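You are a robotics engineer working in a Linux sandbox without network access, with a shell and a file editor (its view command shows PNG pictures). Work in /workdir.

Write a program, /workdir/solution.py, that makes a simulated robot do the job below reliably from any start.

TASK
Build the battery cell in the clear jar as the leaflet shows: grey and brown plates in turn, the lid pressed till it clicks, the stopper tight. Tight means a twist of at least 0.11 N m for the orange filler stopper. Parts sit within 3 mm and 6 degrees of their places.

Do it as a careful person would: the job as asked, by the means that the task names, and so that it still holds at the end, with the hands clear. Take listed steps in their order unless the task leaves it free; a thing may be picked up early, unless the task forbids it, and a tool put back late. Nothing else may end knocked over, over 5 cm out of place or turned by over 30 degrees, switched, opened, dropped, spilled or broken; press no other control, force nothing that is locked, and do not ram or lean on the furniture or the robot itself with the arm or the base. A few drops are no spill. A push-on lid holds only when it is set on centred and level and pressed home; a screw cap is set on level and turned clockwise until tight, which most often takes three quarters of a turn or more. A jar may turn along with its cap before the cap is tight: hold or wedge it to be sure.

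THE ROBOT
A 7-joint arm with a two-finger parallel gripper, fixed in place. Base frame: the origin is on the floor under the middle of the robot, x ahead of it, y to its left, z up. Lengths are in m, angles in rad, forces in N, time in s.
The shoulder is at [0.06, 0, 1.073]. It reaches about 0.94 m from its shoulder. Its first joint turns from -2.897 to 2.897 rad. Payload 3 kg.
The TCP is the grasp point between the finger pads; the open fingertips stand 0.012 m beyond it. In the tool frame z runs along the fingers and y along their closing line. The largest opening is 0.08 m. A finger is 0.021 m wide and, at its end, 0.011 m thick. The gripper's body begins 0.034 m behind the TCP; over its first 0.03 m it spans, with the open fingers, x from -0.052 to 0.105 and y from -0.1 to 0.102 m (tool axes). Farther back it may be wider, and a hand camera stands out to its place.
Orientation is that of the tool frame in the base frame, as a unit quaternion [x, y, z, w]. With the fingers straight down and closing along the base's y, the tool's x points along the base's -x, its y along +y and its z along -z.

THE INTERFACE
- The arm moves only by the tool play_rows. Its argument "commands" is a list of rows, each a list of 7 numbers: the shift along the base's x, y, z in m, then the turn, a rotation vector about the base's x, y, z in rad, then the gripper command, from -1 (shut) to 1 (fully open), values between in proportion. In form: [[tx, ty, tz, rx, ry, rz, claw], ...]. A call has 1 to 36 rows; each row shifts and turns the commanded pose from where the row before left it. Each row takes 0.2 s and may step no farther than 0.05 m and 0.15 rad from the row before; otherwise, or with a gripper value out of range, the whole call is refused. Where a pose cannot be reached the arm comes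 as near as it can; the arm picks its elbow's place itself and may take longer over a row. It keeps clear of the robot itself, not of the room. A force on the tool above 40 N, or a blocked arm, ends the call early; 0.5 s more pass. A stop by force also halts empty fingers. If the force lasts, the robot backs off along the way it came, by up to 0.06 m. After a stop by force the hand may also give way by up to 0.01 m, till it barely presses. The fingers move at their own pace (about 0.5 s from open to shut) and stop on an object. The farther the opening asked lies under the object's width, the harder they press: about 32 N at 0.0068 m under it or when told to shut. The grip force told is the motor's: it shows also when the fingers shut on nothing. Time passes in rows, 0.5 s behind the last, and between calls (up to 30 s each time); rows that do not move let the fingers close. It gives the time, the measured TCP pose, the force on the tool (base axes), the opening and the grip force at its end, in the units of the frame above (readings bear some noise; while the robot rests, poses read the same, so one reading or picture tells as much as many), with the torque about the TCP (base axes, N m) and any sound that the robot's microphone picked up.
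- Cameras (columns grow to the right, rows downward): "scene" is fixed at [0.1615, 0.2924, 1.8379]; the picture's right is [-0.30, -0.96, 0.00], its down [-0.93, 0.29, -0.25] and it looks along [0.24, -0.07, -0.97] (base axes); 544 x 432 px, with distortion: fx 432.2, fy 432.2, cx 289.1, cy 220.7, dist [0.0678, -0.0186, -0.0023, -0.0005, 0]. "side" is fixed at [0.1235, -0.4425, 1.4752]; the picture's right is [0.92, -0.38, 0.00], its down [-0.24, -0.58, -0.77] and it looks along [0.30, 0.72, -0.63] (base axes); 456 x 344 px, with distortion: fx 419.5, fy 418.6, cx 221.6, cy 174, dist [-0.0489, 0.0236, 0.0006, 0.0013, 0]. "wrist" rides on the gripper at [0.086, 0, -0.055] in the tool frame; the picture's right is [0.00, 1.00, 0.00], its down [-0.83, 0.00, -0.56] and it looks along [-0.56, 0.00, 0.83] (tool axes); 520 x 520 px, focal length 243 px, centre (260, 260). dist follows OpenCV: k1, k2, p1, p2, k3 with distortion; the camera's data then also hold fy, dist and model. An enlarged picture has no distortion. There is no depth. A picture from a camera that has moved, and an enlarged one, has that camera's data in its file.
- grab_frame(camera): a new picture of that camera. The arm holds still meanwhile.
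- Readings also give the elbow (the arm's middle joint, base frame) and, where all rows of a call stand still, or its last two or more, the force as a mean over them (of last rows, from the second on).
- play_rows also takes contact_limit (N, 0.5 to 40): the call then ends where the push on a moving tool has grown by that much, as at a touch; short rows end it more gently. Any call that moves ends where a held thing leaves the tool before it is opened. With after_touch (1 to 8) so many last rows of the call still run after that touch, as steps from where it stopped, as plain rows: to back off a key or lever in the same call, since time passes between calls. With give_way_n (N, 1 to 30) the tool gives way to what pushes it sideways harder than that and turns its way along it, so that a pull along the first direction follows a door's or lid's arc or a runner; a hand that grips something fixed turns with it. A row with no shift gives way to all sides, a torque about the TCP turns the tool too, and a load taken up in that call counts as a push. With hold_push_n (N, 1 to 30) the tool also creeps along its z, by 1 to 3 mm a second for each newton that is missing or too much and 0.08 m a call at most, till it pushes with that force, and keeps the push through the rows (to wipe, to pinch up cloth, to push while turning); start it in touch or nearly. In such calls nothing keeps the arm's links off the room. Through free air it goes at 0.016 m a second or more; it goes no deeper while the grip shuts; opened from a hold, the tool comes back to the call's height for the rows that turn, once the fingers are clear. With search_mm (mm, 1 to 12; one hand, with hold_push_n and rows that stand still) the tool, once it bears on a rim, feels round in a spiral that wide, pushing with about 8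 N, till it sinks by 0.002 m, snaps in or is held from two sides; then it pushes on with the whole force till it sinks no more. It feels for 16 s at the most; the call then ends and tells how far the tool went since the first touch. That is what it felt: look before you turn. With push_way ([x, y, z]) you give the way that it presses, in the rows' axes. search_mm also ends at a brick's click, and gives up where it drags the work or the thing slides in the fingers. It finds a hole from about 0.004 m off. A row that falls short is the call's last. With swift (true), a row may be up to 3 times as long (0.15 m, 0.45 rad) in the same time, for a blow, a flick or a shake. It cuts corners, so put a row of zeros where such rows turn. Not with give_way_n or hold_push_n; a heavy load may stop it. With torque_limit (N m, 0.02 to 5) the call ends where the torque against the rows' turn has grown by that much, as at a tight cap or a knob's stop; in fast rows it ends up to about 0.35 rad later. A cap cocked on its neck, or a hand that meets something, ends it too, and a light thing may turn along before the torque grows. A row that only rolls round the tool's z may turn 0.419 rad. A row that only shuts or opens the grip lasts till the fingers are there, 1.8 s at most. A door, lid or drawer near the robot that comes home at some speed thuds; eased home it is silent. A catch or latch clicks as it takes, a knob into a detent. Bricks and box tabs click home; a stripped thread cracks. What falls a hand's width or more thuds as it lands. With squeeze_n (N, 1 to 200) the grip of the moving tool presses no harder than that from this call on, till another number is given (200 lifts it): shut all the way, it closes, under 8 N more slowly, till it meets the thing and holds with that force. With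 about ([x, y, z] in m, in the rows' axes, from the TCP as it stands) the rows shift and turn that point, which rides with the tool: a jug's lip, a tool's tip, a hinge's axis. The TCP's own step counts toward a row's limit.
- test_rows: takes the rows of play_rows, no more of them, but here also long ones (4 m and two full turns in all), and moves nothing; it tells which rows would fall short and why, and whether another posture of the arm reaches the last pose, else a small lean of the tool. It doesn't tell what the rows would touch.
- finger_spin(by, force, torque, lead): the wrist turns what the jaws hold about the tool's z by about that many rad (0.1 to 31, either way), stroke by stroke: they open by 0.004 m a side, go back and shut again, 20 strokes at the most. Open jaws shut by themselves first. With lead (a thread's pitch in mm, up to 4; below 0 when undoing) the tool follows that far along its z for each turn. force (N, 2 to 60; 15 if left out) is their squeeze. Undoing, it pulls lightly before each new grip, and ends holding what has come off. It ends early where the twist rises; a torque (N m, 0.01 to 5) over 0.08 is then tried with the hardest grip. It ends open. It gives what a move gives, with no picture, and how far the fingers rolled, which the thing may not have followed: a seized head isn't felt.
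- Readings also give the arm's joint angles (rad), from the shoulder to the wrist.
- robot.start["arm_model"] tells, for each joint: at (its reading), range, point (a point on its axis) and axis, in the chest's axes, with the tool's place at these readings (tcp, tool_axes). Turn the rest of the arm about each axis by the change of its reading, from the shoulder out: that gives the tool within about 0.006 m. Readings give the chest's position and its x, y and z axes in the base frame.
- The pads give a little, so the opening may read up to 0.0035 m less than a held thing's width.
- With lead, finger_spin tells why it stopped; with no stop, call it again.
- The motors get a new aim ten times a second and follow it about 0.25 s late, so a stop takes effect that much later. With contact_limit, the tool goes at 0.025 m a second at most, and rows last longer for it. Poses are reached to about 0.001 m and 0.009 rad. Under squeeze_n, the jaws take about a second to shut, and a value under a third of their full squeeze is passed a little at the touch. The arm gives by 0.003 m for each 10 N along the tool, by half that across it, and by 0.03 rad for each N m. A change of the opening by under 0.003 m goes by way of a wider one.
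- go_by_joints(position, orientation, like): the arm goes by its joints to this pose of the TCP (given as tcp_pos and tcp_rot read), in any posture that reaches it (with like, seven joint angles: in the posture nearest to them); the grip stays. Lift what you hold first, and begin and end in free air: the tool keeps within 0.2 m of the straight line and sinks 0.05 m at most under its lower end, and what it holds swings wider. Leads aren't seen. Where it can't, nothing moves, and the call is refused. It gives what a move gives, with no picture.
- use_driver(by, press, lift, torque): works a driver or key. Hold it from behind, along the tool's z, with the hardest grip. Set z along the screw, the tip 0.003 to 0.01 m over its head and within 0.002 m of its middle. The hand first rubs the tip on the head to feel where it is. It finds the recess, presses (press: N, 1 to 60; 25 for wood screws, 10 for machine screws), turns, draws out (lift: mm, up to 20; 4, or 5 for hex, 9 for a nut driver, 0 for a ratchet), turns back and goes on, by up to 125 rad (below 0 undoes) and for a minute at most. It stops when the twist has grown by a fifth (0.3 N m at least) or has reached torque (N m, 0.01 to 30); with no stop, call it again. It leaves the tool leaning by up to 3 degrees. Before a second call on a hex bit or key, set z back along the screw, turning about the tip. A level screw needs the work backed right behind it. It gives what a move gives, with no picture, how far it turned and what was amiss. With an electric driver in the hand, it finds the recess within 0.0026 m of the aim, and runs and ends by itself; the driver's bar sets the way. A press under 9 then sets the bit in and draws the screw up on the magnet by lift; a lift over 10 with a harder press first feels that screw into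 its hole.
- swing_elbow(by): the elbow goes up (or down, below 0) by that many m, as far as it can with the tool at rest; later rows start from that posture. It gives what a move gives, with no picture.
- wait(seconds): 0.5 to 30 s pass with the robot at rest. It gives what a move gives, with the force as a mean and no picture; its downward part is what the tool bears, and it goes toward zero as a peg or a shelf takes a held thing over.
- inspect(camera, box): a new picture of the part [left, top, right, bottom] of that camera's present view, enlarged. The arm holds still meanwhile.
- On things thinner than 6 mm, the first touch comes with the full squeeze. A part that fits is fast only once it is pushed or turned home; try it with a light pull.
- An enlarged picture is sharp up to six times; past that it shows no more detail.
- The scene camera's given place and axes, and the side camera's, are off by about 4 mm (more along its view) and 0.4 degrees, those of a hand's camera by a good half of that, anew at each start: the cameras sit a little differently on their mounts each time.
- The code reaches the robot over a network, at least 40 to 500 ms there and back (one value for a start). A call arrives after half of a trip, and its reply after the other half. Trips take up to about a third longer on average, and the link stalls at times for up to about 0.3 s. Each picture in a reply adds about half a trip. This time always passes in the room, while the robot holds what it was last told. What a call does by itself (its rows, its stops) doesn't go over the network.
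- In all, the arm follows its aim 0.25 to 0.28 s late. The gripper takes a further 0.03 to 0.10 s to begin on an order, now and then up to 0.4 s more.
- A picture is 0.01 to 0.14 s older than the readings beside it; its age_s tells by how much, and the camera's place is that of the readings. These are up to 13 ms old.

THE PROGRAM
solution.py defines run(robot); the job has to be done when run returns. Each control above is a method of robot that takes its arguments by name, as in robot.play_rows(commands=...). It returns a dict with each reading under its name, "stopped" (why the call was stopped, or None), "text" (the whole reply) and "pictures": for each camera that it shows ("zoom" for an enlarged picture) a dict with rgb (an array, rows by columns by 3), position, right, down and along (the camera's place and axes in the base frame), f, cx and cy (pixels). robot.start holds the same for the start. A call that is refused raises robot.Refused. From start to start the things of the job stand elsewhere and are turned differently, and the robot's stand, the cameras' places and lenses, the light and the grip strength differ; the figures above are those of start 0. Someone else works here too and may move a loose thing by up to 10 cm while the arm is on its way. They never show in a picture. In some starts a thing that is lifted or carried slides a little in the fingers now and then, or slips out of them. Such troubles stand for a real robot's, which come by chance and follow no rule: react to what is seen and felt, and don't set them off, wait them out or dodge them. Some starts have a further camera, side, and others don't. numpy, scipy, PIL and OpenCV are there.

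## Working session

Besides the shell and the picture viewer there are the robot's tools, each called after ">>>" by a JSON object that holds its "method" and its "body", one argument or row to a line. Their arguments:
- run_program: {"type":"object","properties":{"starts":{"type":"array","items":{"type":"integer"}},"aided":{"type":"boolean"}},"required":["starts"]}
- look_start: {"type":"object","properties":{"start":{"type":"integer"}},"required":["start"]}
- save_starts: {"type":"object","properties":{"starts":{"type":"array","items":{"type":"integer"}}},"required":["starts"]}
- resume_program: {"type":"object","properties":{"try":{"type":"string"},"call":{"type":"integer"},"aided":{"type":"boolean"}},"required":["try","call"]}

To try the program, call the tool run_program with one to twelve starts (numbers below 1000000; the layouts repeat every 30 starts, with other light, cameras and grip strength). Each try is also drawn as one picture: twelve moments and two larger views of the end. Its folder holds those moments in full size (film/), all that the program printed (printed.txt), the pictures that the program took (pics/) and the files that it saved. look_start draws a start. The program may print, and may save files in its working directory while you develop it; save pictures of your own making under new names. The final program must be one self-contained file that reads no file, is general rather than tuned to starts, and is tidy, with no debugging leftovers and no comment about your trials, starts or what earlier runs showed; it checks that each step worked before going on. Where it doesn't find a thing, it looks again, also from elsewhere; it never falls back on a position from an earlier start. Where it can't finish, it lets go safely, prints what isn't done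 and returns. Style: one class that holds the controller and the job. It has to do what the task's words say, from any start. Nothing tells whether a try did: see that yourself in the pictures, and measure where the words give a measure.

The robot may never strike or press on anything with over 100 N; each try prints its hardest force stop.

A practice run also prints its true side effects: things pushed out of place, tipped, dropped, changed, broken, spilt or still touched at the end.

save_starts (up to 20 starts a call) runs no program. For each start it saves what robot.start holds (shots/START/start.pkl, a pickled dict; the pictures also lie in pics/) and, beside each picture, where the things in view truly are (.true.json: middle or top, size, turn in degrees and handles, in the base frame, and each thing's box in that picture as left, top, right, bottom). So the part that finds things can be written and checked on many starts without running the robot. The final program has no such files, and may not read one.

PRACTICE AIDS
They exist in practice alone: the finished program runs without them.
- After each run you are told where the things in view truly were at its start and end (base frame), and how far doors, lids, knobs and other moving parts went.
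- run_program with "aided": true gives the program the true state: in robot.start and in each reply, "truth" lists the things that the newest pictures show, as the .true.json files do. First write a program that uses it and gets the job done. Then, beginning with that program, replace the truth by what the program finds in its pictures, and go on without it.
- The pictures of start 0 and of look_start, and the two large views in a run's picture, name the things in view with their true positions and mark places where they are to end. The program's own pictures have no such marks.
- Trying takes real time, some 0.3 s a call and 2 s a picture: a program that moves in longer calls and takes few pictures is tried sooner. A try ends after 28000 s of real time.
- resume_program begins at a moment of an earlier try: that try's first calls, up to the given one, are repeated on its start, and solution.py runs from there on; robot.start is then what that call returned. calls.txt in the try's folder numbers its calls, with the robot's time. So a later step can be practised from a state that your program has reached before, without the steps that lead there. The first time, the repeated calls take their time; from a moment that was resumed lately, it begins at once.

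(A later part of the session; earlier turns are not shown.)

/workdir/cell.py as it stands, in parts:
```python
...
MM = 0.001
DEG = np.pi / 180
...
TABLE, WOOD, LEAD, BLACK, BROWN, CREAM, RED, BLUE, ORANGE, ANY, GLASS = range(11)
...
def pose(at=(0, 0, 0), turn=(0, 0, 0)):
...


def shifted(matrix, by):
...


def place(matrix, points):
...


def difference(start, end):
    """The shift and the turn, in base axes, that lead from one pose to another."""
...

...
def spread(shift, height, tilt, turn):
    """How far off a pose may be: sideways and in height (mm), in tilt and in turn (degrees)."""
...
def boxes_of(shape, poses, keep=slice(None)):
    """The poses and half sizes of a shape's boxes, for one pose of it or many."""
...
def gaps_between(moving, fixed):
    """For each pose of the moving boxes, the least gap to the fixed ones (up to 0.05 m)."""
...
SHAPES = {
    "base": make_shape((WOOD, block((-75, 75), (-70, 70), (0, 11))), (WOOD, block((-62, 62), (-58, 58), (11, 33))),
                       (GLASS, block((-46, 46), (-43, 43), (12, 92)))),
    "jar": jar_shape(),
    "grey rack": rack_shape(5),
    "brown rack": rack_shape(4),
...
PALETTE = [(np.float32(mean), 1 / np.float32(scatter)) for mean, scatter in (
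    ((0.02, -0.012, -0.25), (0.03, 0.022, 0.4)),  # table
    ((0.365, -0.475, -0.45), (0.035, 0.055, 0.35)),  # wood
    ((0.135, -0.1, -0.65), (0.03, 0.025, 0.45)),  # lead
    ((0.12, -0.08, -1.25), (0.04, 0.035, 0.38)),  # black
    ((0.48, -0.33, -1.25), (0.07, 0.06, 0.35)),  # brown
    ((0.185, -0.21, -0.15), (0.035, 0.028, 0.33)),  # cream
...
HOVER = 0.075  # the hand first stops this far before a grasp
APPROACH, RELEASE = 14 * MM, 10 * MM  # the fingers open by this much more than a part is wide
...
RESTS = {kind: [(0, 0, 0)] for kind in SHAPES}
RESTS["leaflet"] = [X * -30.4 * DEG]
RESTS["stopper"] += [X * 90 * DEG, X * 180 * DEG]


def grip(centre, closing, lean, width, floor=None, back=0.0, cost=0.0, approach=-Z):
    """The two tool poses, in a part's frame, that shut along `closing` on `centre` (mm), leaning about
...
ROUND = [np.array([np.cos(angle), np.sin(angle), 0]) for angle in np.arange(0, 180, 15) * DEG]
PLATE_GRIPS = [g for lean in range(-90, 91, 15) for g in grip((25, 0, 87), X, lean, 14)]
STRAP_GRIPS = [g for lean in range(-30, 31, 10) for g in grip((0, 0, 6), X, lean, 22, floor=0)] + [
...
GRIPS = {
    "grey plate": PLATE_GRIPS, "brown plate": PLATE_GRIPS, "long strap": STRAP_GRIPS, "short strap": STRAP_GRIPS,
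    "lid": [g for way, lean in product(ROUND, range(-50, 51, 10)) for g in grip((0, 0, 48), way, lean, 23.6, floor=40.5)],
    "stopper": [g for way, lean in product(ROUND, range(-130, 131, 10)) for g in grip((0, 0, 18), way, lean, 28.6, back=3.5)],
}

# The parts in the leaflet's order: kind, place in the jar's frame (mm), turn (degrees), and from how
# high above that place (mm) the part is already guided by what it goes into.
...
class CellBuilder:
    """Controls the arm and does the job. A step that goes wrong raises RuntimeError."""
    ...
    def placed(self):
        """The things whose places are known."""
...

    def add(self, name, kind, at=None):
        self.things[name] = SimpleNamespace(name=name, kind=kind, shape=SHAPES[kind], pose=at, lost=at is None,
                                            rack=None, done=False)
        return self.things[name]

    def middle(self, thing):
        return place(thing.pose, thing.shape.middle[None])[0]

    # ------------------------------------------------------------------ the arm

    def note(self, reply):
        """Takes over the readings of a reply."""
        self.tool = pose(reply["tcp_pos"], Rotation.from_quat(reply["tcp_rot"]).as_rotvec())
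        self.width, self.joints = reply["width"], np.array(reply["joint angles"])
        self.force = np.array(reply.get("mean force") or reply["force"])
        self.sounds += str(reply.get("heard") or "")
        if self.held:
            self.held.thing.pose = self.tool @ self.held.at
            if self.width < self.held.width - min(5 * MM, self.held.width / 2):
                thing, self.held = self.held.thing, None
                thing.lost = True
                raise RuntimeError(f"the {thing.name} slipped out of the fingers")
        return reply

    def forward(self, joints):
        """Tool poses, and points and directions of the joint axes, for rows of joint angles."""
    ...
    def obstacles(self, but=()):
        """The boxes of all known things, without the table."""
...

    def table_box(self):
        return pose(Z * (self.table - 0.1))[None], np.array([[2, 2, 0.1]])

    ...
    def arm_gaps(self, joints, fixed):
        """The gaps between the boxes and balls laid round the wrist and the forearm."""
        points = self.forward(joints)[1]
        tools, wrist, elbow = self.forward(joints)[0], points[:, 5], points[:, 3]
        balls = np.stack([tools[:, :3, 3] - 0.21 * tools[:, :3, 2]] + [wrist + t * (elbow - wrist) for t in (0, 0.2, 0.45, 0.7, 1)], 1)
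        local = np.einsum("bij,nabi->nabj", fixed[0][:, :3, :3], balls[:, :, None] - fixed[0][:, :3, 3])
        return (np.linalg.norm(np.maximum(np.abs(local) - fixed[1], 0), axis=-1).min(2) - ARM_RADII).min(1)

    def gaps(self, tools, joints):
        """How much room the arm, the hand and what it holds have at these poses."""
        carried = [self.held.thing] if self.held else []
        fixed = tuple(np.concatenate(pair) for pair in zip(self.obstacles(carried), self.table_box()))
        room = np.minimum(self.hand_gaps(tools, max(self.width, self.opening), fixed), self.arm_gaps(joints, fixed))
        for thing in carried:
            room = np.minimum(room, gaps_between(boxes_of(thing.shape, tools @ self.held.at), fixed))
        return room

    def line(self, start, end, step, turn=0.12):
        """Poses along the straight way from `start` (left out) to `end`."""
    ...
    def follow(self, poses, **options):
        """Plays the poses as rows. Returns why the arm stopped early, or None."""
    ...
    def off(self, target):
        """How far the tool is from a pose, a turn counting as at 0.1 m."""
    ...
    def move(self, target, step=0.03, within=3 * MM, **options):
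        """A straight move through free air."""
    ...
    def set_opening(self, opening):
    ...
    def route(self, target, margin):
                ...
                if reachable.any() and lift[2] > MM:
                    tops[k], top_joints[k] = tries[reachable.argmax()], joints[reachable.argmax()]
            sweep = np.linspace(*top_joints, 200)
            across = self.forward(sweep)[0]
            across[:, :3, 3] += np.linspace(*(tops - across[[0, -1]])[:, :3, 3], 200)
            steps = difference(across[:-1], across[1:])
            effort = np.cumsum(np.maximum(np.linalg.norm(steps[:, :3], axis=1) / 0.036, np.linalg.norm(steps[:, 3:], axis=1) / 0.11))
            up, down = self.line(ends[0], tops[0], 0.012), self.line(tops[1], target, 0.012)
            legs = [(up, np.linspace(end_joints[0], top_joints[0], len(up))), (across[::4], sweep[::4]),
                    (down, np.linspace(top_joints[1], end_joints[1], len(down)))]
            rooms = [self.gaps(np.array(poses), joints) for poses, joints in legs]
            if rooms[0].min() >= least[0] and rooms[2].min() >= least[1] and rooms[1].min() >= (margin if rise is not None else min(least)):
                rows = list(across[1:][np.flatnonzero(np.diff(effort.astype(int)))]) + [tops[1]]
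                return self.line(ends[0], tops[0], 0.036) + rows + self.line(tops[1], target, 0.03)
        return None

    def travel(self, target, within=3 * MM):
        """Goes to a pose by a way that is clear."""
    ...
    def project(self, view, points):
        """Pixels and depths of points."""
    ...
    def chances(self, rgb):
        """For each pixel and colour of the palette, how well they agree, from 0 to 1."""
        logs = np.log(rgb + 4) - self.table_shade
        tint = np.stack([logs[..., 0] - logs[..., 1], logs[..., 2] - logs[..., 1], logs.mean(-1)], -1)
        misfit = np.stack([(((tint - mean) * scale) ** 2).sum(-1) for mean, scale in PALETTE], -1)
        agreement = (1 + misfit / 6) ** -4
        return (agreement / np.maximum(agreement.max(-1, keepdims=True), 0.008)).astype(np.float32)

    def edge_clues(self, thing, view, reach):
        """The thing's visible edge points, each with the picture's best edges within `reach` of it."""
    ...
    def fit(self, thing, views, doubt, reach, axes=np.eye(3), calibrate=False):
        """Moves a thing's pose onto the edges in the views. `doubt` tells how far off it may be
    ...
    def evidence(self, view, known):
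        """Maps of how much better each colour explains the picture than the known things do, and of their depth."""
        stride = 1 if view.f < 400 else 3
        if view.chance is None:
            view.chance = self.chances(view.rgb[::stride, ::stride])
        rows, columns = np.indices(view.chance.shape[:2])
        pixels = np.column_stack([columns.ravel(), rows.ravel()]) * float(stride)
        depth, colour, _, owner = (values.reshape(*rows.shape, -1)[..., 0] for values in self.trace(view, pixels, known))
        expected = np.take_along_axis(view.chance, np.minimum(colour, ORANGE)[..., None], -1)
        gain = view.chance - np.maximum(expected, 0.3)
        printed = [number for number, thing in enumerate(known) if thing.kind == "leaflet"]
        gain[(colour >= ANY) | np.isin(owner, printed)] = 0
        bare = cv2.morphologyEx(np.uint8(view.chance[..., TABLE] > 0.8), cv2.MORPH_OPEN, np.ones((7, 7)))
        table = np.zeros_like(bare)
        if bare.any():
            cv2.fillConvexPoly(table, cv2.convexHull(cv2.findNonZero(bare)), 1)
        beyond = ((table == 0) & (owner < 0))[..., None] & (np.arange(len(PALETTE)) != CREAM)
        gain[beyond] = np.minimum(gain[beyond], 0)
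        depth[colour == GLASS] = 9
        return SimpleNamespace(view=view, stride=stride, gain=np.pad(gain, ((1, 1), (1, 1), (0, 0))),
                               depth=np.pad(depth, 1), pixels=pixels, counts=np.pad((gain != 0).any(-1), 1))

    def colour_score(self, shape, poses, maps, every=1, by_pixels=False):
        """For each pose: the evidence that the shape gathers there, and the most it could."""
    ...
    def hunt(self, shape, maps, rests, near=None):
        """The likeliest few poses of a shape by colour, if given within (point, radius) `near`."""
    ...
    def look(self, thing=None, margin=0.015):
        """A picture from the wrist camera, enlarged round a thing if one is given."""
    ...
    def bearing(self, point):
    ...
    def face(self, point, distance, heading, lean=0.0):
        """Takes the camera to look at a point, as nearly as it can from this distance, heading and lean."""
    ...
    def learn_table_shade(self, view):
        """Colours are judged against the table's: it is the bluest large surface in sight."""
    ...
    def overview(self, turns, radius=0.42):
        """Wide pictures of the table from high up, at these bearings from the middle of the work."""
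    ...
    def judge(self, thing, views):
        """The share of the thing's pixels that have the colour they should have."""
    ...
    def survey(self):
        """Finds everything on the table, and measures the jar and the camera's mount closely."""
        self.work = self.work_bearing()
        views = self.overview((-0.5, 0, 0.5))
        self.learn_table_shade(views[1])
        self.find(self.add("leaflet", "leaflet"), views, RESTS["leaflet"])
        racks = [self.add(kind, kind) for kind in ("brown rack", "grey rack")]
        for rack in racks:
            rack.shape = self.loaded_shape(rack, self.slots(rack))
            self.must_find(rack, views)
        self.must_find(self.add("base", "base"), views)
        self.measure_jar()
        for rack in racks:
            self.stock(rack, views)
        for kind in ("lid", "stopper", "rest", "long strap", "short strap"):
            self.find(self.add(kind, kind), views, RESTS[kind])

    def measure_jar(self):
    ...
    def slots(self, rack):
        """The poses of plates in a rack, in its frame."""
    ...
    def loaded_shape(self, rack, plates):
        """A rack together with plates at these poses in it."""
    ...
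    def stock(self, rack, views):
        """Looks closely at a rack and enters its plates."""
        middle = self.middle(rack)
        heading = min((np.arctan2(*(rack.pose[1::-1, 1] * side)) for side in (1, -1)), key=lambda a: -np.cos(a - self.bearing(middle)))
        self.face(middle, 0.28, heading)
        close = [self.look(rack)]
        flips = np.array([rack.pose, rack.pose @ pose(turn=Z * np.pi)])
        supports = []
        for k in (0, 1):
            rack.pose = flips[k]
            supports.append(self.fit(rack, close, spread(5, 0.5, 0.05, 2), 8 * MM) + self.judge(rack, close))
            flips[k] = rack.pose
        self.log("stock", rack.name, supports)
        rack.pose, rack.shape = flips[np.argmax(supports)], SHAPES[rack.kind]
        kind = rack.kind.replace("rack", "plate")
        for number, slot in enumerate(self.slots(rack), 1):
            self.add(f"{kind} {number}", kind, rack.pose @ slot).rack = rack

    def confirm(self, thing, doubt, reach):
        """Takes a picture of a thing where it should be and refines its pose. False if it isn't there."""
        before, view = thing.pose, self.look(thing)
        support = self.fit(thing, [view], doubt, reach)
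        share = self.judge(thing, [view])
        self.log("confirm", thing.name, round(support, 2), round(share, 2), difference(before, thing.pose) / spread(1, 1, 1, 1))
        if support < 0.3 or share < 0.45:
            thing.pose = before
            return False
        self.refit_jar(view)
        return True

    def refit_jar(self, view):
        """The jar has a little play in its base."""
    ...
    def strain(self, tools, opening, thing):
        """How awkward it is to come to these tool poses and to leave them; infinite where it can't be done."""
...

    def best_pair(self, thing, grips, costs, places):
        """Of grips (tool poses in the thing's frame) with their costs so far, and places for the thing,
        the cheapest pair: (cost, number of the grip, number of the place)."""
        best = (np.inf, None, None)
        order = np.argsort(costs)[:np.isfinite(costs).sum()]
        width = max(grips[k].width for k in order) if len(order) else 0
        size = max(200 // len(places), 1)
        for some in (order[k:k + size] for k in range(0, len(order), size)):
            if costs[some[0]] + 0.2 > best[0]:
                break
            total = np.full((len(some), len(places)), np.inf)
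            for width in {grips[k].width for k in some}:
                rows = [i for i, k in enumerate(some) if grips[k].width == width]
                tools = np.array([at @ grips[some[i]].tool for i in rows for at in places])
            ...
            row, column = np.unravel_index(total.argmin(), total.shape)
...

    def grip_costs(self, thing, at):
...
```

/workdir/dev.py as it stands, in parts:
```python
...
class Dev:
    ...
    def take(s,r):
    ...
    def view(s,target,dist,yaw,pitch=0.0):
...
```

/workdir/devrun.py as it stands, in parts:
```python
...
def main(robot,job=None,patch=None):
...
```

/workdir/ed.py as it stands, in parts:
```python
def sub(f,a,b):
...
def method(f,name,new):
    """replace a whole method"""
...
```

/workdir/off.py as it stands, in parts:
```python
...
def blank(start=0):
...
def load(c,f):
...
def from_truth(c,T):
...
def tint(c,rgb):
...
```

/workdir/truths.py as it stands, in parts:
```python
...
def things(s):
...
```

```bash
cd /workdir
cat > solution.py <<'E'
import sys; sys.path.insert(0,'/workdir')
import devrun
def run(robot): devrun.main(robot)
E
python3 - <<'E'
from ed import *
# colours: tints are less certain in the dark
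sub('d','''        misfit = np.stack([(((tint - mean) * scale) ** 2).sum(-1) for mean, scale in PALETTE], -1)
''','''        trust = np.minimum(np.exp((tint[..., 2:] + 0.5) * [1.1, 1.1, 0]), 1)
        misfit = np.stack([(((tint - mean) * scale * trust) ** 2).sum(-1) for mean, scale in PALETTE], -1)
''')
sub('b','''    ((0.12, -0.08, -1.25), (0.04, 0.035, 0.38)),  # black
    ((0.48, -0.33, -1.25), (0.07, 0.06, 0.35)),  # brown''','''    ((0.12, -0.08, -1.25), (0.028, 0.024, 0.38)),  # black
    ((0.48, -0.33, -1.25), (0.05, 0.04, 0.35)),  # brown''')
E
cat > /tmp/t.py <<'E'
from off import *
import time
np.set_printoptions(precision=2)
for s in (4,1,2,3,5,6,11,32):
    c=blank(s); T=pickle.load(open(f'runs/010_start{s}/T.pkl','rb'))
    views=[load(c,f'runs/010_start{s}/sv{n}.pkl') for n in range(3)] if s!=4 else [load(c,f'runs/013_start4/v{n}.pkl') for n in (3,4,5)]
    c.learn_table_shade(views[1]); from_truth(c,T); out=[]
    for t in c.things.values(): t.rack=None
    for k in ('long strap','short strap','lid','stopper'):
        if k not in c.things: continue
        th=c.things[k]; P=th.pose; th.pose=None
        maps=[c.evidence(v,c.placed()) for v in views]; th.pose=P
        sup=c.fit(th,views,spread(3,.5,.01,3),4*MM); g,m=c.colour_score(th.shape,th.pose[None],maps); out+=[k,round(float(g[0]/m[0]),2),round(float(sup),2),round(float(c.judge(th,views)),2),'|']
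    print(s,*out)
E
python3 - < /tmp/t.py
```

```text
4 long strap -0.1 0.54 0.59 | short strap 0.69 0.71 0.81 | lid 0.51 0.57 0.76 | stopper 0.74 0.78 0.76 |
1 long strap 0.25 0.74 0.66 | short strap 0.4 0.73 0.74 | lid 0.37 0.61 0.72 | stopper 0.63 0.78 0.71 |
2 long strap 0.48 0.73 0.74 | short strap 0.32 0.64 0.66 | lid 0.49 0.59 0.77 | stopper 0.57 0.84 0.67 |
3 long strap 0.24 0.61 0.71 | short strap 0.29 0.64 0.7 | lid 0.39 0.63 0.67 | stopper 0.66 0.83 0.73 |
5 long strap 0.44 0.76 0.75 | short strap 0.61 0.76 0.82 | lid 0.54 0.68 0.8 | stopper 0.68 0.89 0.75 |
6 long strap 0.44 0.71 0.75 | short strap 0.15 0.57 0.64 | lid 0.46 0.55 0.72 | stopper 0.59 0.81 0.68 |
11 long strap 0.38 0.46 0.68 | short strap 0.3 0.61 0.66 | lid 0.55 0.59 0.82 | stopper 0.63 0.69 0.71 |
32 long strap 0.49 0.68 0.75 | short strap 0.23 0.68 0.65 | lid 0.43 0.58 0.76 | stopper 0.59 0.83 0.7 |
```

```bash
cd /workdir; python3 - <<'E'
from ed import *
sub('d','gain = view.chance - np.maximum(expected, 0.3)','gain = np.maximum(view.chance - np.maximum(expected, 0.3), -0.45)')
E
python3 - < /tmp/t.py
```

```text
4 long strap 0.19 0.54 0.59 | short strap 0.72 0.71 0.81 | lid 0.55 0.57 0.76 | stopper 0.74 0.78 0.76 |
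1 long strap 0.45 0.74 0.66 | short strap 0.52 0.73 0.74 | lid 0.45 0.61 0.72 | stopper 0.63 0.78 0.71 |
2 long strap 0.6 0.73 0.74 | short strap 0.46 0.64 0.66 | lid 0.54 0.59 0.77 | stopper 0.57 0.84 0.67 |
3 long strap 0.42 0.61 0.71 | short strap 0.45 0.64 0.7 | lid 0.46 0.63 0.67 | stopper 0.66 0.83 0.73 |
5 long strap 0.55 0.76 0.75 | short strap 0.68 0.76 0.82 | lid 0.57 0.68 0.8 | stopper 0.68 0.89 0.75 |
6 long strap 0.57 0.71 0.75 | short strap 0.33 0.57 0.64 | lid 0.52 0.55 0.72 | stopper 0.59 0.81 0.68 |
11 long strap 0.53 0.46 0.68 | short strap 0.47 0.61 0.66 | lid 0.59 0.59 0.82 | stopper 0.64 0.69 0.71 |
32 long strap 0.61 0.68 0.75 | short strap 0.39 0.68 0.65 | lid 0.5 0.58 0.76 | stopper 0.59 0.83 0.7 |
```

```bash
cd /workdir; python3 - <<'E'
from ed import *
sub('b','''RESTS["stopper"] += [X * 90 * DEG, X * 180 * DEG]
''','''RESTS["stopper"] += [X * 90 * DEG, X * 180 * DEG]
RESTS["grey plate"] = RESTS["brown plate"] = [X * 90 * DEG, X * -90 * DEG]
''')
sub('b','grip((25, 0, 87), X, lean, 14)','grip((25, 0, 88), X, lean, 14)')
s=open('src/b_models.py').read(); s=s[:s.index("# The parts in the leaflet's order")]+'''
def berths(host, at, turn, depth, symmetry=1):
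    """Where a part goes: its place (mm) and turn (degrees) in the frame of the thing that takes it,
    and from how high above that place (mm) this thing already guides it."""
    return [SimpleNamespace(host=host, at=pose(np.array(at) * MM, Z * (turn + 360 * k / symmetry) * DEG), depth=depth * MM, cost=0)
            for k in range(symmetry)]


# The parts in the leaflet's order, each with its seats. The plates go from the back slot to the front one.
STEPS = [(("grey plate", "brown plate")[k % 2], berths("jar", (0, 32 - 8 * k, 8), (180, 0)[k % 2], 69)) for k in range(9)] + [
    ("long strap", berths("jar", (-25, 0, 97), 0, 7, 2)), ("short strap", berths("jar", (25, 0, 97), 0, 7, 2)),
    ("lid", berths("jar", (0, 0, 74), 0, 22)), ("stopper", berths("lid", (0, 0, 49), 0, 7, 24))]
ATTEMPTS = 10
DETOUR = 6  # the cost of setting a part down to take it anew, as against the strain of a grip
'''; open('src/b_models.py','w').write(s)

method('c','add','''
    def add(self, name, kind, at=None):
        self.things[name] = SimpleNamespace(name=name, kind=kind, shape=SHAPES[kind], pose=at, last=None, rack=None, done=False)
        return self.things[name]
''')
sub('c','''    # ------------------------------------------------------------------ the arm
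''','''    def where(self, berth):
        return self.things[berth.host].pose @ berth.at

    def lose(self, thing, why):
        """Gives up a thing's pose, so that it will be searched for, and ends the step."""
        thing.last, thing.pose = self.middle(thing), None
        raise RuntimeError(f"the {thing.name} {why}")

    # ------------------------------------------------------------------ the arm
''')
sub('c','''                thing.lost = True
                raise RuntimeError(f"the {thing.name} slipped out of the fingers")''','''                self.lose(thing, "slipped out of the fingers")''')
method('c','table_box','''
    def table_box(self, raised=0.0):
        return pose(Z * (self.table + raised - 0.1))[None], np.array([[2, 2, 0.1]])
''')
sub('c','''    def gaps(self, tools, joints):
        """How much room the arm, the hand and what it holds have at these poses."""''','''    def gaps(self, tools, joints, raised=0.0):
        """How much room the arm, the hand and what it holds have at these poses, over a table `raised` so much."""''')
sub('c','zip(self.obstacles(carried), self.table_box()))\n        room','zip(self.obstacles(carried), self.table_box(raised)))\n        room')
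sub('c','''            legs = [(up, np.linspace(end_joints[0], top_joints[0], len(up))), (across[::4], sweep[::4]),
                    (down, np.linspace(top_joints[1], end_joints[1], len(down)))]
            rooms = [self.gaps(np.array(poses), joints) for poses, joints in legs]
            if rooms[0].min() >= least[0] and rooms[2].min() >= least[1] and rooms[1].min() >= (margin if rise is not None else min(least)):
''','''            local = rise is None and np.linalg.norm(difference(*ends)[:3]) < 0.06
            if (self.gaps(across[::4], sweep[::4], 0 if local else 0.045).min() >= (min(least) if local else margin)
                    and self.gaps(np.array(up), np.linspace(end_joints[0], top_joints[0], len(up))).min() >= least[0]
                    and self.gaps(np.array(down), np.linspace(top_joints[1], end_joints[1], len(down))).min() >= least[1]):
''')
sub('c','''        points = self.forward(joints)[1]
        tools, wrist, elbow = self.forward(joints)[0], points[:, 5], points[:, 3]''','''        tools, points, _ = self.forward(joints)
        wrist, elbow = points[:, 5], points[:, 3]''')

method('e','find','''
    def find(self, thing, views, rests, near=None, hints=()):
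        """Gives the thing the pose that suits the views best, of those hunted and those hinted at.
        Returns its merit, 0 if none will do."""
        thing.pose = None
        maps = [self.evidence(view, self.placed()) for view in views]
        found = []
        for thing.pose in [*hints, *self.hunt(thing.shape, maps, rests, near)]:
            support = self.fit(thing, views, spread(5, 0.5, 0.01, 5) if rests else spread(5, 5, 8, 8), 6 * MM)
            gathered, most = self.colour_score(thing.shape, thing.pose[None], maps, by_pixels=not rests)
            found.append((thing.pose, gathered[0], gathered[0] / most[0], support))
        fullest = max([gathered for _, gathered, _, _ in found] + [1e-9])
        merits = [(share + 2 * support) / 3 * (gathered / fullest) ** 0.5 if share > 0.15 and support > 0.38 else 0
                  for _, gathered, share, support in found] + [0]
        self.log("find", thing.name, rests is None, [(round(g / fullest, 2), round(a, 2), round(b, 2)) for _, g, a, b in found])
        thing.pose = found[np.argmax(merits)][0] if max(merits) > 0 else None
        return max(merits)
''')
sub('e','''        for kind in ("lid", "stopper", "rest", "long strap", "short strap"):
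            self.find(self.add(kind, kind), views, RESTS[kind])
''','''        self.table_views = views = views[:3] + self.overview((0.4, 0, -0.4), 0.62)
        for kind in ("lid", "stopper", "rest", "short strap", "long strap"):
            self.find(self.add(kind, kind), views, RESTS[kind])
''')
sub('e','''            self.add(f"{kind} {number}", kind, rack.pose @ slot).rack = rack
''','''            plate = self.add(f"{kind} {number}", kind, rack.pose @ slot)
            plate.rack, plate.slot = rack, slot
''')
sub('e','''        self.refit_jar(view)
        return True
''','''        self.refit(self.things["jar"], view)
        return True
''')
method('e','refit_jar','''
    def refit(self, thing, view):
        """Follows a thing that may have shifted a little, as the jar does in its base."""
        last = thing.pose
        if thing.kind == "jar":
            thing.pose = self.jar_home
        clues = self.edge_clues(thing, view, 2 * MM)
        if not clues or len(clues.points) < 60 or self.fit(thing, [view], spread(0.6, 0.05, 0.01, 0.5), 2 * MM) < 0.45:
            thing.pose = last
''')
method('e','study','''
    def views_round(self, point, distance, thing=None):
        """Pictures of a place from three sides."""
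        views = []
        for turn in (-55, 0, 55):
            self.face(point, distance, self.bearing(point) + turn * DEG)
            views.append(self.look(thing, 0.04))
        return views

    def locate(self, thing, views, near, hints=()):
        """Finds a thing however it lies; the postures in which it can rest on the table are favoured."""
        found = [(self.find(thing, views, None, near, hints), thing.pose)]
        found += [(self.find(thing, views, [rest], near) * 1.04, thing.pose) for rest in RESTS[thing.kind]]
        thing.pose = max(found, key=lambda entry: entry[0])[1]
        return thing.pose is not None

    def study(self, thing, hints=()):
        """Looks at a thing closely to tell how it lies."""
        middle = self.middle(thing)
        return self.locate(thing, self.views_round(middle, 0.22, thing), (middle, 0.06), [thing.pose, *hints])

    def follow_rack(self, rack):
        """Finds a rack anew with the plates that stand in it. True if it has been moved."""
        plates, before = [thing for thing in self.things.values() if thing.rack is rack], rack.pose
        views = self.views_round(self.middle(rack), 0.38)
        for plate in plates:
            plate.pose = None
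        rack.shape = self.loaded_shape(rack, [plate.slot for plate in plates])
        if not self.find(rack, views, RESTS[rack.kind], (before[:3, 3], 0.15), [before]):
            rack.pose = before
        if rack.pose[:3, 0] @ before[:3, 0] < 0:
            rack.pose = rack.pose @ pose(turn=Z * np.pi)
        rack.shape = SHAPES[rack.kind]
        for plate in plates:
            plate.pose = rack.pose @ plate.slot
        return np.abs(place(rack.pose, rack.shape.corners) - place(before, rack.shape.corners)).max() > 4 * MM
''')
method('e','search','''
    def search(self, thing, seats):
        """Finds a thing that is not where it was: first round its last place, then all over the table."""
        if thing.rack and self.follow_rack(thing.rack):
            return
        thing.rack = thing.pose = None
        if thing.last is not None:
            hints = [at for at in map(self.where, seats[:1] + self.free_slots(thing)) if np.linalg.norm((at[:3, 3] - thing.last)[:2]) < 0.06]
            views = self.views_round(np.r_[thing.last[:2], self.table + 0.04], 0.33)
            if self.locate(thing, views, (thing.last, 0.2), hints) and self.study(thing):
                return
        for turns, radius in (((-0.6, 0, 0.6), 0.42), ((0.45, 0, -0.45), 0.62), ((-1.1, 1.1), 0.5)):
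            if self.locate(thing, self.overview(turns, radius), None) and self.study(thing):
                return
        raise RuntimeError(f"the {thing.name} is not to be seen")
''')
s=open('src/f_job.py').read()
i=s.index('    def best_pair'); head=s[:i]
open('src/f_job.py','w').write(head+'''    def grip_costs(self, thing, grips, places, room):
        """The strain of each grip on the thing in each of these poses, with the fingers open by `room`."""
        costs = np.zeros((len(grips), len(places)))
        for width in {g.width for g in grips}:
            which = [k for k, g in enumerate(grips) if g.width == width]
            tools = np.array([at @ grips[k].tool for k in which for at in places])
            costs[which] = self.strain(tools, width + room, thing).reshape(len(which), -1)
        return costs

    def best_pair(self, thing, grips, costs, berths):
        """Of grips with their costs so far, and berths for the thing, the cheapest pair: (cost, grip, berth)."""
        best = (np.inf, None, None)
        order = np.argsort(costs)[:np.isfinite(costs).sum() if berths else 0]
        extra = np.array([berth.cost for berth in berths])
        for some in np.array_split(order, len(order) * len(berths) // 200 + 1):
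            if len(some) and costs[some[0]] + extra.min() + 0.2 < best[0]:
                total = self.grip_costs(thing, [grips[k] for k in some], [self.where(berth) for berth in berths], RELEASE)
                total += costs[some, None] + extra
                row, column = np.unravel_index(total.argmin(), total.shape)
                best = min(best, (total[row, column], grips[some[row]], berths[column]), key=lambda entry: entry[0])
        return best

    def take_costs(self, thing, at):
        grips = GRIPS[thing.kind]
        return self.grip_costs(thing, grips, [at], APPROACH)[:, 0] + [g.cost for g in grips]

    def free_slots(self, thing):
        """The berths that a plate's rack has free."""
        if "plate" not in thing.kind:
            return []
        rack = self.things[thing.kind.replace("plate", "rack")]
        taken = np.array([self.middle(other) for other in self.placed() if "plate" in other.kind and other is not thing] + [-Z])
        return [berth for slot in self.slots(rack) for berth in berths(rack.name, slot[:3, 3] / MM, 0, 20, 2)
                if np.linalg.norm(taken - (rack.pose @ slot)[:3, 3] - 0.045 * Z, axis=1).min() > 0.03]

    def free_spots(self, thing):
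        """A few points on the table with much room round them."""
        points = np.array([[*(self.shoulder[:2] + radius * np.array([np.cos(bearing), np.sin(bearing)])), self.table]
                           for radius in np.arange(0.36, 0.72, 0.03) for bearing in self.work + np.arange(-1, 1, 0.06)])
        rims = points[:, None] + np.vstack([ROUND, np.negative(ROUND)]) * (thing.shape.radius + 0.03)
        bare = np.zeros(rims.shape[:2], bool)
        for view in self.table_views:
            column, row = np.moveaxis(self.project(view, rims)[0].clip(-1, len(view.rgb)).astype(int) + 1, -1, 0)
            bare |= np.pad(self.chances(view.rgb)[..., TABLE], 1)[row, column] > 0.8
        frames, halves = self.obstacles([thing])
        local = np.einsum("bij,nbi->nbj", frames[:, :3, :3], points[:, None] - frames[:, :3, 3])
        room = np.linalg.norm(np.maximum(np.abs(local) - halves, 0), axis=-1).min(1) - thing.shape.radius
        merit = np.minimum(room, 0.1) - 0.1 * np.linalg.norm(points - self.things["base"].pose[:3, 3], axis=1)
        spots = []
        for k in np.argsort(-merit):
            if bare[k].all() and room[k] > 0.02 and all(np.linalg.norm(points[k] - spot) > 0.14 for spot in spots):
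                spots.append(points[k])
        return spots[:3]

    def stands(self, thing, seats):
        """Berths in which a part can be set down to be taken anew, each with the cost of going on from there."""
        stands = self.free_slots(thing)
        for spot, rest, yaw in product(self.free_spots(thing), RESTS[thing.kind][:2], np.arange(0, 360, 30) * DEG):
            at = pose(turn=Z * yaw) @ pose(turn=rest)
            at[:3, 3] = spot - [*(at[:2, :3] @ thing.shape.middle), place(at, thing.shape.corners)[:, 2].min()]
            stands.append(SimpleNamespace(host="base", at=np.linalg.inv(self.things["base"].pose) @ at, depth=0))
        seat_costs = self.grip_costs(thing, GRIPS[thing.kind], [self.where(seat) for seat in seats[::len(seats) // 8 + 1]], RELEASE).min(1)
        order = np.argsort(seat_costs + [g.cost for g in GRIPS[thing.kind]])[:80]
        grips = [GRIPS[thing.kind][k] for k in order]
        if stands:
            costs = self.grip_costs(thing, grips, [self.where(stand) for stand in stands], APPROACH)
            for stand, cost in zip(stands, (costs.T + seat_costs[order] + [g.cost for g in grips]).min(1)):
                stand.cost = DETOUR + min(cost, self.random.uniform(40, 50))
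        return stands

    def plan(self, thing, grips, costs, seats):
        """The best grip and the berth to go to with it, which is a seat unless a detour is easier."""
        best = self.best_pair(thing, grips, costs, seats)
        if best[0] > costs.min() + DETOUR + 3:
            best = min(best, self.best_pair(thing, grips, costs, self.stands(thing, seats)), key=lambda entry: entry[0])
        self.log("plan", thing.name, round(best[0], 2), best[1] and (best[1].width, best[1].tool[:3, 2], best[2].host))
        return best[1:]

    def choose(self, parts, seats):
        """The part to take next and its grip: one that lies about goes first if it is in the way or easy to take."""
        def turn(thing):
            if thing.rack:
                return 2 + np.linalg.norm(self.middle(thing) - self.shoulder)
            if np.linalg.norm((self.middle(thing) - self.middle(self.things["jar"]))[:2]) < 0.07:
                return 0
            return 1 if thing.pose[2, 2] > 0.6 else 9

        for thing in sorted(parts, key=turn):
            chosen, _ = self.plan(thing, GRIPS[thing.kind], self.take_costs(thing, thing.pose), seats)
            if chosen:
                return thing, chosen
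        raise RuntimeError(f"there is no way to take a {parts[0].kind}")

    # ------------------------------------------------------------------ handling parts

    def pick(self, thing, chosen):
        """Takes hold of a thing, looking at it twice on the way, and lifts it clear."""
        self.opening = chosen.width + APPROACH
        for back, doubt, reach in ((HOVER, spread(4, 1, 1.5, 4), 8 * MM), (0.028, spread(1, 0.7, 1, 1), 3 * MM)):
            above = thing.pose @ chosen.tool @ pose(-Z * back)
            self.travel(above) if back == HOVER else self.move(above, 0.015)
            if not self.confirm(thing, doubt, reach):
                self.lose(thing, "is not where it was")
        target = thing.pose @ chosen.tool
        self.move(target @ pose(-Z * 0.026), 0.005, 1.2 * MM)
        self.follow(self.line(self.tool, target, 0.004), contact_limit=5)
        if self.off(target) < 3.5 * MM:
            self.move(target, within=0.8 * MM, contact_limit=5)
            self.set_opening(0)
        self.log("grip", thing.name, self.width, difference(target, self.tool) / spread(1, 1, 1, 1))
        if not chosen.width - 4 * MM < self.width < chosen.width + 2.5 * MM:
            self.back_off(chosen.width + APPROACH)
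            self.lose(thing, "is not between the fingers")
        thing.rack = None
        self.held = SimpleNamespace(thing=thing, at=np.linalg.inv(self.tool) @ thing.pose, width=self.width)
        self.held.at[1, 3] -= place(self.held.at, chosen.centre[None])[0, 1]
        heights = np.array([shifted(self.tool, Z * rise) for rise in np.arange(0.035, 0.16, 0.01)])
        clear = gaps_between(boxes_of(thing.shape, heights @ self.held.at), self.obstacles([thing])) > 0.02
        self.move(heights[clear.argmax()], 0.012)

    def measure_held(self, host=None):
        """Finds how the held thing sits between the fingers, and follows the thing that it is to go into."""
        thing = self.held.thing
        view = self.look(thing, 0.02)
        before = thing.pose
        doubt = np.array([3 * MM, 0.7 * MM, 6 * MM, 1 * DEG, 3 * DEG, 1.5 * DEG])
        support = self.fit(thing, [view], doubt, 12 * MM, self.tool[:3, :3])
        self.log("held", thing.name, round(support, 2), round(self.judge(thing, [view]), 2), (difference(before, thing.pose).reshape(2, 3) @ self.tool[:3, :3]).ravel() / spread(1, 1, 1, 1))
        if support < 0.3:
            thing.pose = before
        self.held.at = np.linalg.inv(self.tool) @ thing.pose
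        if host in self.things and host != "base":
            self.refit(self.things[host], view)

    def lower(self, berth):
        """Lowers the held thing into a berth by feel, trying a little to each side. True once it is there."""
        thing, depth = self.held.thing, berth.depth
        enough = 1.5 * MM if berth.host == "jar" else 3.5 * MM

        def tool_at(height, aside=np.zeros(3)):
            return shifted(self.where(berth) @ pose(aside), Z * height) @ np.linalg.inv(self.held.at)

        def left():
            return (thing.pose - self.where(berth))[2, 3]

        self.travel(tool_at(depth + 0.025))
        for aside in np.array([(0, 0, 0), (0, 0, 0), (0, 1, 0), (0, -1, 0), (1, 0, 0), (-1, 0, 0)]) * MM:
            self.measure_held(berth.host)
            self.move(tool_at(depth + 0.005, aside), 0.008, 0.5 * MM)
            for limit in (6, 12, 16):
                heights = [left()]
                while heights[-1] > -3 * MM:
                    heights.append(heights[-1] - (5 * MM if 9 * MM < heights[-1] < depth - 8 * MM else 1.5 * MM))
                self.follow([tool_at(height, aside) for height in heights[1:]], contact_limit=limit)
                self.log("lower", thing.name, limit, round(left() / MM, 1), self.force, self.sounds)
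                if left() > enough:
                    self.measure_held()
                if left() < enough:
                    return True
                if left() > depth - 4 * MM:
                    break
            self.move(shifted(self.tool, Z * (depth + 0.02 - left())), 0.008)
        return False

    def press_home(self):
        """Presses the held lid down until it snaps."""
        for limit in (15, 25, 35):
            if "snap" in self.sounds:
                return
            self.follow(self.line(self.tool, shifted(self.tool, -Z * 0.012), MM), contact_limit=limit)
            self.log("press", limit, self.tool[2, 3], self.force, self.sounds)

    def back_off(self, opening):
        """Opens the fingers and draws them back."""
        self.held = None
        self.set_opening(opening)
        self.move(self.tool @ pose(-Z * 0.045), 0.015)

    def set_down(self, berth):
        """Puts the held thing into a berth, lets go of it and looks where it is."""
        thing, self.sounds = self.held.thing, ""
        if not self.lower(berth):
            raise RuntimeError(f"the {thing.name} does not go into its place")
        if thing.kind == "lid" and berth.host == "jar":
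            self.press_home()
        self.back_off(self.held.width + RELEASE)
        if not self.confirm(thing, spread(1.5, 1.5, 1.5, 1.5), 4 * MM):
            self.lose(thing, "did not stay where it was put")

    def seated(self, thing, seats):
        """Whether the thing's pose is that of a seat."""
        errors = [difference(self.where(seat) @ pose(thing.shape.middle), thing.pose @ pose(thing.shape.middle)) for seat in seats]
        error = min(errors, key=lambda e: abs(e[5]))
        if np.linalg.norm(error[:3]) < 0.02:
            self.log("seated", thing.name, error / spread(1, 1, 1, 1))
        return np.linalg.norm(error[:3]) < 2.8 * MM and np.linalg.norm(error[3:5]) < 4 * DEG and abs(error[5]) < 8 * DEG

    # ------------------------------------------------------------------ the job

    def advance(self, kind, seats):
        """Does the next thing that brings a part of this kind nearer to its seat. True if one sits there."""
        parts = [thing for thing in self.things.values() if thing.kind == kind and not thing.done]
        if not self.held:
            for thing in parts:
                if thing.pose is None:
                    self.search(thing, seats)
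                if self.seated(thing, seats):
                    thing.done = True
                    return True
            if kind == "stopper" and not self.study(parts[0]):
                return False
            self.pick(*self.choose(parts, seats))
        self.measure_held()
        holding = SimpleNamespace(tool=np.linalg.inv(self.held.at), width=self.held.width)
        _, berth = self.plan(self.held.thing, [holding], np.zeros(1), seats)
        if berth is None:
            raise RuntimeError(f"there is nowhere to put the {kind}")
        self.set_down(berth)
        return False

    def install(self, kind, seats):
        for _ in range(ATTEMPTS):
            try:
                if self.advance(kind, seats):
                    return
            except RuntimeError as trouble:
                print(f"Trying again, as {trouble}.")
        raise RuntimeError(f"the {kind} could not be put in its place")

    def tighten(self):
        """Takes the stopper in line with the filler neck and screws it tight."""
        stopper, lid = self.things["stopper"], self.things["lid"]
        grips = [g for way in ROUND for g in grip((0, 0, 22), way, 0, 28.6)]
        axis = lid.pose.copy()
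        axis[:3, 3] += axis[:3, 2] * (stopper.pose - lid.pose)[2, 3]
        tools = axis @ np.array([g.tool for g in grips])
        self.opening = 28.6 * MM + APPROACH
        target = tools[self.strain(tools, self.opening, stopper).argmin()]
        self.travel(target @ pose(-Z * 0.045))
        self.move(target @ pose(-Z * 0.03), 0.008, 0.6 * MM)
        self.move(target, 0.005, 0.6 * MM, contact_limit=6)
        for _ in range(3):
            reply = self.note(self.robot.finger_spin(by=4 * np.pi, torque=0.16, lead=3))
            self.log("spin", reply["text"], self.tool[2, 3])
            if reply["stopped"]:
                break
        self.back_off(28.6 * MM + APPROACH)
        self.confirm(stopper, spread(1, 3, 1, 1), 5 * MM)
        self.seated(stopper, STEPS[-1][1])

    def log(self, *words):
        pass

    def run(self):
        self.survey()
        for kind, seats in STEPS:
            self.install(kind, seats)
        self.tighten()


def run(robot):
    CellBuilder(robot).run()
''')
E
grep -n "lost\|refit_jar\|SYMMETRY" cell.py
```

```text
(no output)
```

>>> {"method": "run_program", "body": {
  "starts": [4]
}}

```text
start 4: the program ran to its end; ended at 1344 s after 774 calls; force stops 0; side effects: cl vent is still touched; picture: runs/015_start4/film.png
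truly, at the start (base frame, m): grey negative plate middle [0.44, 0.471, 0.794], turned -91.0 degrees; grey negative plate middle [0.48, 0.47, 0.794], turned -91.0 degrees; grey negative plate middle [0.52, 0.469, 0.794], turned -91.0 degrees; grey negative plate middle [0.559, 0.468, 0.794], turned -91.0 degrees; grey negative plate middle [0.599, 0.467, 0.794], turned -91.0 degrees; long post strap middle [0.71, 0.469, 0.758], turned 74.0 degrees; brown positive plate middle [0.521, -0.019, 0.794], turned -88.0 degrees; brown positive plate middle [0.561, -0.018, 0.794], turned -88.0 degrees; brown positive plate middle [0.601, -0.016, 0.794], turned -88.0 degrees; brown positive plate middle [0.641, -0.015, 0.794], turned -88.0 degrees; short post strap middle [0.367, 0.091, 0.758], turned 15.0 degrees; black cell lid middle [0.702, 0.282, 0.767], turned -127.0 degrees; orange filler stopper middle [0.461, 0.155, 0.754], turned 65.0 degrees; clear cell jar middle [0.51, 0.25, 0.792], turned -90.0 degrees; grey plate board middle [0.52, 0.469, 0.753], turned -91.0 degrees
truly, at the end (base frame, m): grey negative plate middle [0.542, 0.25, 0.808], turned -90.0 degrees; grey negative plate middle [0.526, 0.25, 0.808], turned -90.0 degrees; grey negative plate middle [0.51, 0.25, 0.808], turned -90.0 degrees; grey negative plate middle [0.494, 0.25, 0.808], turned -90.0 degrees; grey negative plate middle [0.478, 0.25, 0.808], turned -90.0 degrees; long post strap middle [0.51, 0.275, 0.867], turned 90.0 degrees; brown positive plate middle [0.534, 0.25, 0.808], turned -90.0 degrees; brown positive plate middle [0.518, 0.25, 0.808], turned -90.0 degrees; brown positive plate middle [0.502, 0.25, 0.808], turned -90.0 degrees; brown positive plate middle [0.486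, 0.25, 0.808], turned -90.0 degrees; short post strap middle [0.51, 0.225, 0.867], turned -90.0 degrees; black cell lid middle [0.51, 0.249, 0.876], turned -90.0 degrees; orange filler stopper middle [0.51, 0.249, 0.916], turned 80.0 degrees; clear cell jar middle [0.51, 0.25, 0.792], turned -90.0 degrees; vent rest middle [0.655, 0.17, 0.748], turned -90.0 degrees; grey plate board middle [0.52, 0.469, 0.753], turned -91.0 degrees
```

```bash
cd /workdir; grep -n "" runs/015_start4/log.txt | sed -n '9,32p' | cut -c1-170; echo ...;  grep "lower\|seated" runs/015_start4/log.txt | sed -n '3,34p' | cut -c1-120; grep -n "plan lid" runs/015_start4/log.txt | head -3; tail -8 runs/015_start4/log.txt | cut -c1-150
```

```text
9:[14|72] find lid False [(1.0, 0.54, 0.65)]
10:[14|72] find stopper False [(1.0, 0.69, 0.86), (0.98, 0.68, 0.87), (0.97, 0.68, 0.86), (1.0, 0.7, 0.86)]
11:[14|72] find rest False [(1.0, 0.85, 0.83), (1.0, 0.84, 0.83), (1.0, 0.84, 0.83)]
12:[14|72] find short strap False [(0.95, 0.34, 0.36), (0.96, 0.33, 0.36), (1.0, 0.76, 0.77)]
13:[14|72] find long strap False [(1.0, 0.35, 0.64)]
14:[14|72] plan grey plate 5 2.03 (0.014, array([ 0.,  0., -1.]), 'jar')
15:[15|109] confirm grey plate 5 0.92 0.98 [ 0.2 -0.1 -0.1 -0.1  0.2  0.1]
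16:[16|111] confirm grey plate 5 0.82 0.97 [ 0.4 -0.2  0.1 -0.1 -0.  -0.1]
17:[16|123] grip grey plate 5 0.0137 [-0.5 -0.6  0.2  0.   0.  -0.1]
18:[17|125] held grey plate 5 0.79 0.92 [ 0.1  0.6 -0.2 -0.1 -0.1 -0. ]
19:[17|125] plan grey plate 5 1.78 (0.0137, array([-0.,  0., -1.]), 'jar')
20:[18|131] held grey plate 5 0.78 0.98 [-0.1  0.5 -0.3 -0.1  0.   0.1]
21:[18|143] lower grey plate 5 6 -0.6 [ 0.1 -1.4  3.3] 
22:[19|146] confirm grey plate 5 0.62 0.97 [-1.4  0.3  0.6  0.1  0.7 -0. ]
23:[19|146] seated grey plate 5 [ 0.3  0.3 -0.1  0.   0.4 -0.1]
24:[19|146] plan brown plate 1 1.74 (0.014, array([ 0.,  0., -1.]), 'jar')
25:[20|151] confirm brown plate 1 0.91 0.99 [ 0.3  0.1 -0.3  0.   0.1  0.1]
26:[21|154] confirm brown plate 1 0.91 0.99 [0.3 0.2 0.3 0.1 0.1 0. ]
27:[21|160] grip brown plate 1 0.0138 [-0.3  0.  -0.4  0.   0.1 -0.1]
28:[22|162] held brown plate 1 0.94 1.0 [ 0.3  0.  -0.2  0.2 -0.  -0. ]
29:[22|162] plan brown plate 1 1.87 (0.0138, array([-0., -0., -1.]), 'jar')
30:[23|168] held brown plate 1 0.91 1.0 [ 0.  -0.1 -0.2  0.1  0.   0.1]
31:[23|179] lower brown plate 1 6 -0.6 [-0.5 -0.2  0.7] 
32:[24|182] confirm brown plate 1 0.9 0.94 [-0.5 -0.   0.7 -0.1  0.3 -0.3]
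...
[23|179] lower brown plate 1 6 -0.6 [-0.5 -0.2  0.7] 
[24|182] seated brown plate 1 [-0.1  0.2  0.  -0.3  0.1  0.2]
[28|214] lower grey plate 4 6 -0.3 [-0.2 -0.5  0.4] 
[29|217] seated grey plate 4 [-0.3 -0.  -0.2 -0.1  0.6 -0.2]
[33|255] lower brown plate 2 6 -0.6 [-0.7 -0.2  0.9] 
[34|258] seated brown plate 2 [ 0.6 -0.5 -0.4 -0.   0.2  0.1]
[38|295] lower grey plate 3 6 -0.5 [ 0.6 -0.2 -0.4] 
[39|298] seated grey plate 3 [ 0.2  0.9 -0.  -0.   0.5  0. ]
[43|336] lower brown plate 3 6 -0.5 [ 0.6 -0.6 -0.4] 
[44|339] seated brown plate 3 [ 0.1 -0.4 -0.  -0.2  0.1 -0.1]
[48|374] lower grey plate 2 6 -0.7 [-0.6 -0.7  0.2] 
[49|376] seated grey plate 2 [ 0.2  0.9 -0.4 -0.1  0.7  0.1]
[53|412] lower brown plate 4 6 -0.8 [ 0.1 -0.6  0.1] 
[54|415] seated brown plate 4 [ 0.4 -0.8 -0.3 -0.1  0.  -0. ]
[66|534] lower grey plate 1 6 -0.5 [ 1.7 -0.8  1.1] 
[67|537] seated grey plate 1 [-0.3  0.7 -0.1 -0.2  0.6  0. ]
[71|570] lower long strap 6 5.6 [-0.1  0.2 -1.5] 
[73|578] lower long strap 6 0.5 [-1.2  0.7 -2. ] 
[74|581] seated long strap [ 0.2  0.3  0.9 -0.2  0.3 -0.2]
[78|619] lower short strap 6 3.5 [-0.6  0.5  0.1] 
[80|623] seated short strap [ 0.6 -0.3  0.5 -0.2  0.6  0.1]
[84|658] lower lid 6 19.7 [-0.9  0.9 -0.1] 
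[86|668] lower lid 6 19.9 [-0.1 -0.9  1.2] 
[88|679] lower lid 6 5.2 [-0.8 -0.1  1. ] 
[89|682] lower lid 12 1.1 [-0.5 -0.6  1.1] 
[90|688] seated lid [ 0.5 -0.3  0.2 -0.1  0.2 -0. ]
[97|760] lower stopper 6 3.1 [-1.7  1.9  0.5] 
[98|763] seated stopper [ 0.5 -1.2  4.3  0.5 -0.2  0.2]
[105|822] lower stopper 6 5.6 [-0.7 -0.4  1.6] 
[107|831] lower stopper 6 5.9 [-1.  -1.5  1.4] 
[109|840] lower stopper 6 6.0 [ 0.8 -1.4  0. ] 
[111|850] lower stopper 6 5.9 [-0.8 -1.2  1.7] 
140:[80|623] plan lid 0.77 (0.023600000000000003, array([ 0.2, -0. , -1. ]), 'jar')
145:[83|645] plan lid 0.92 (0.0225, array([ 0.2,  0. , -1. ]), 'jar')
                                        ~~~~~^^
  File "/workdir/cell.py", line 1252, in run
    self.install(kind, seats)
    ~~~~~~~~~~~~^^^^^^^^^^^^^
  File "/workdir/cell.py", line 1223, in install
    raise RuntimeError(f"the {kind} could not be put in its place")
RuntimeError: the stopper could not be put in its place
real 1473 cpu 232
```

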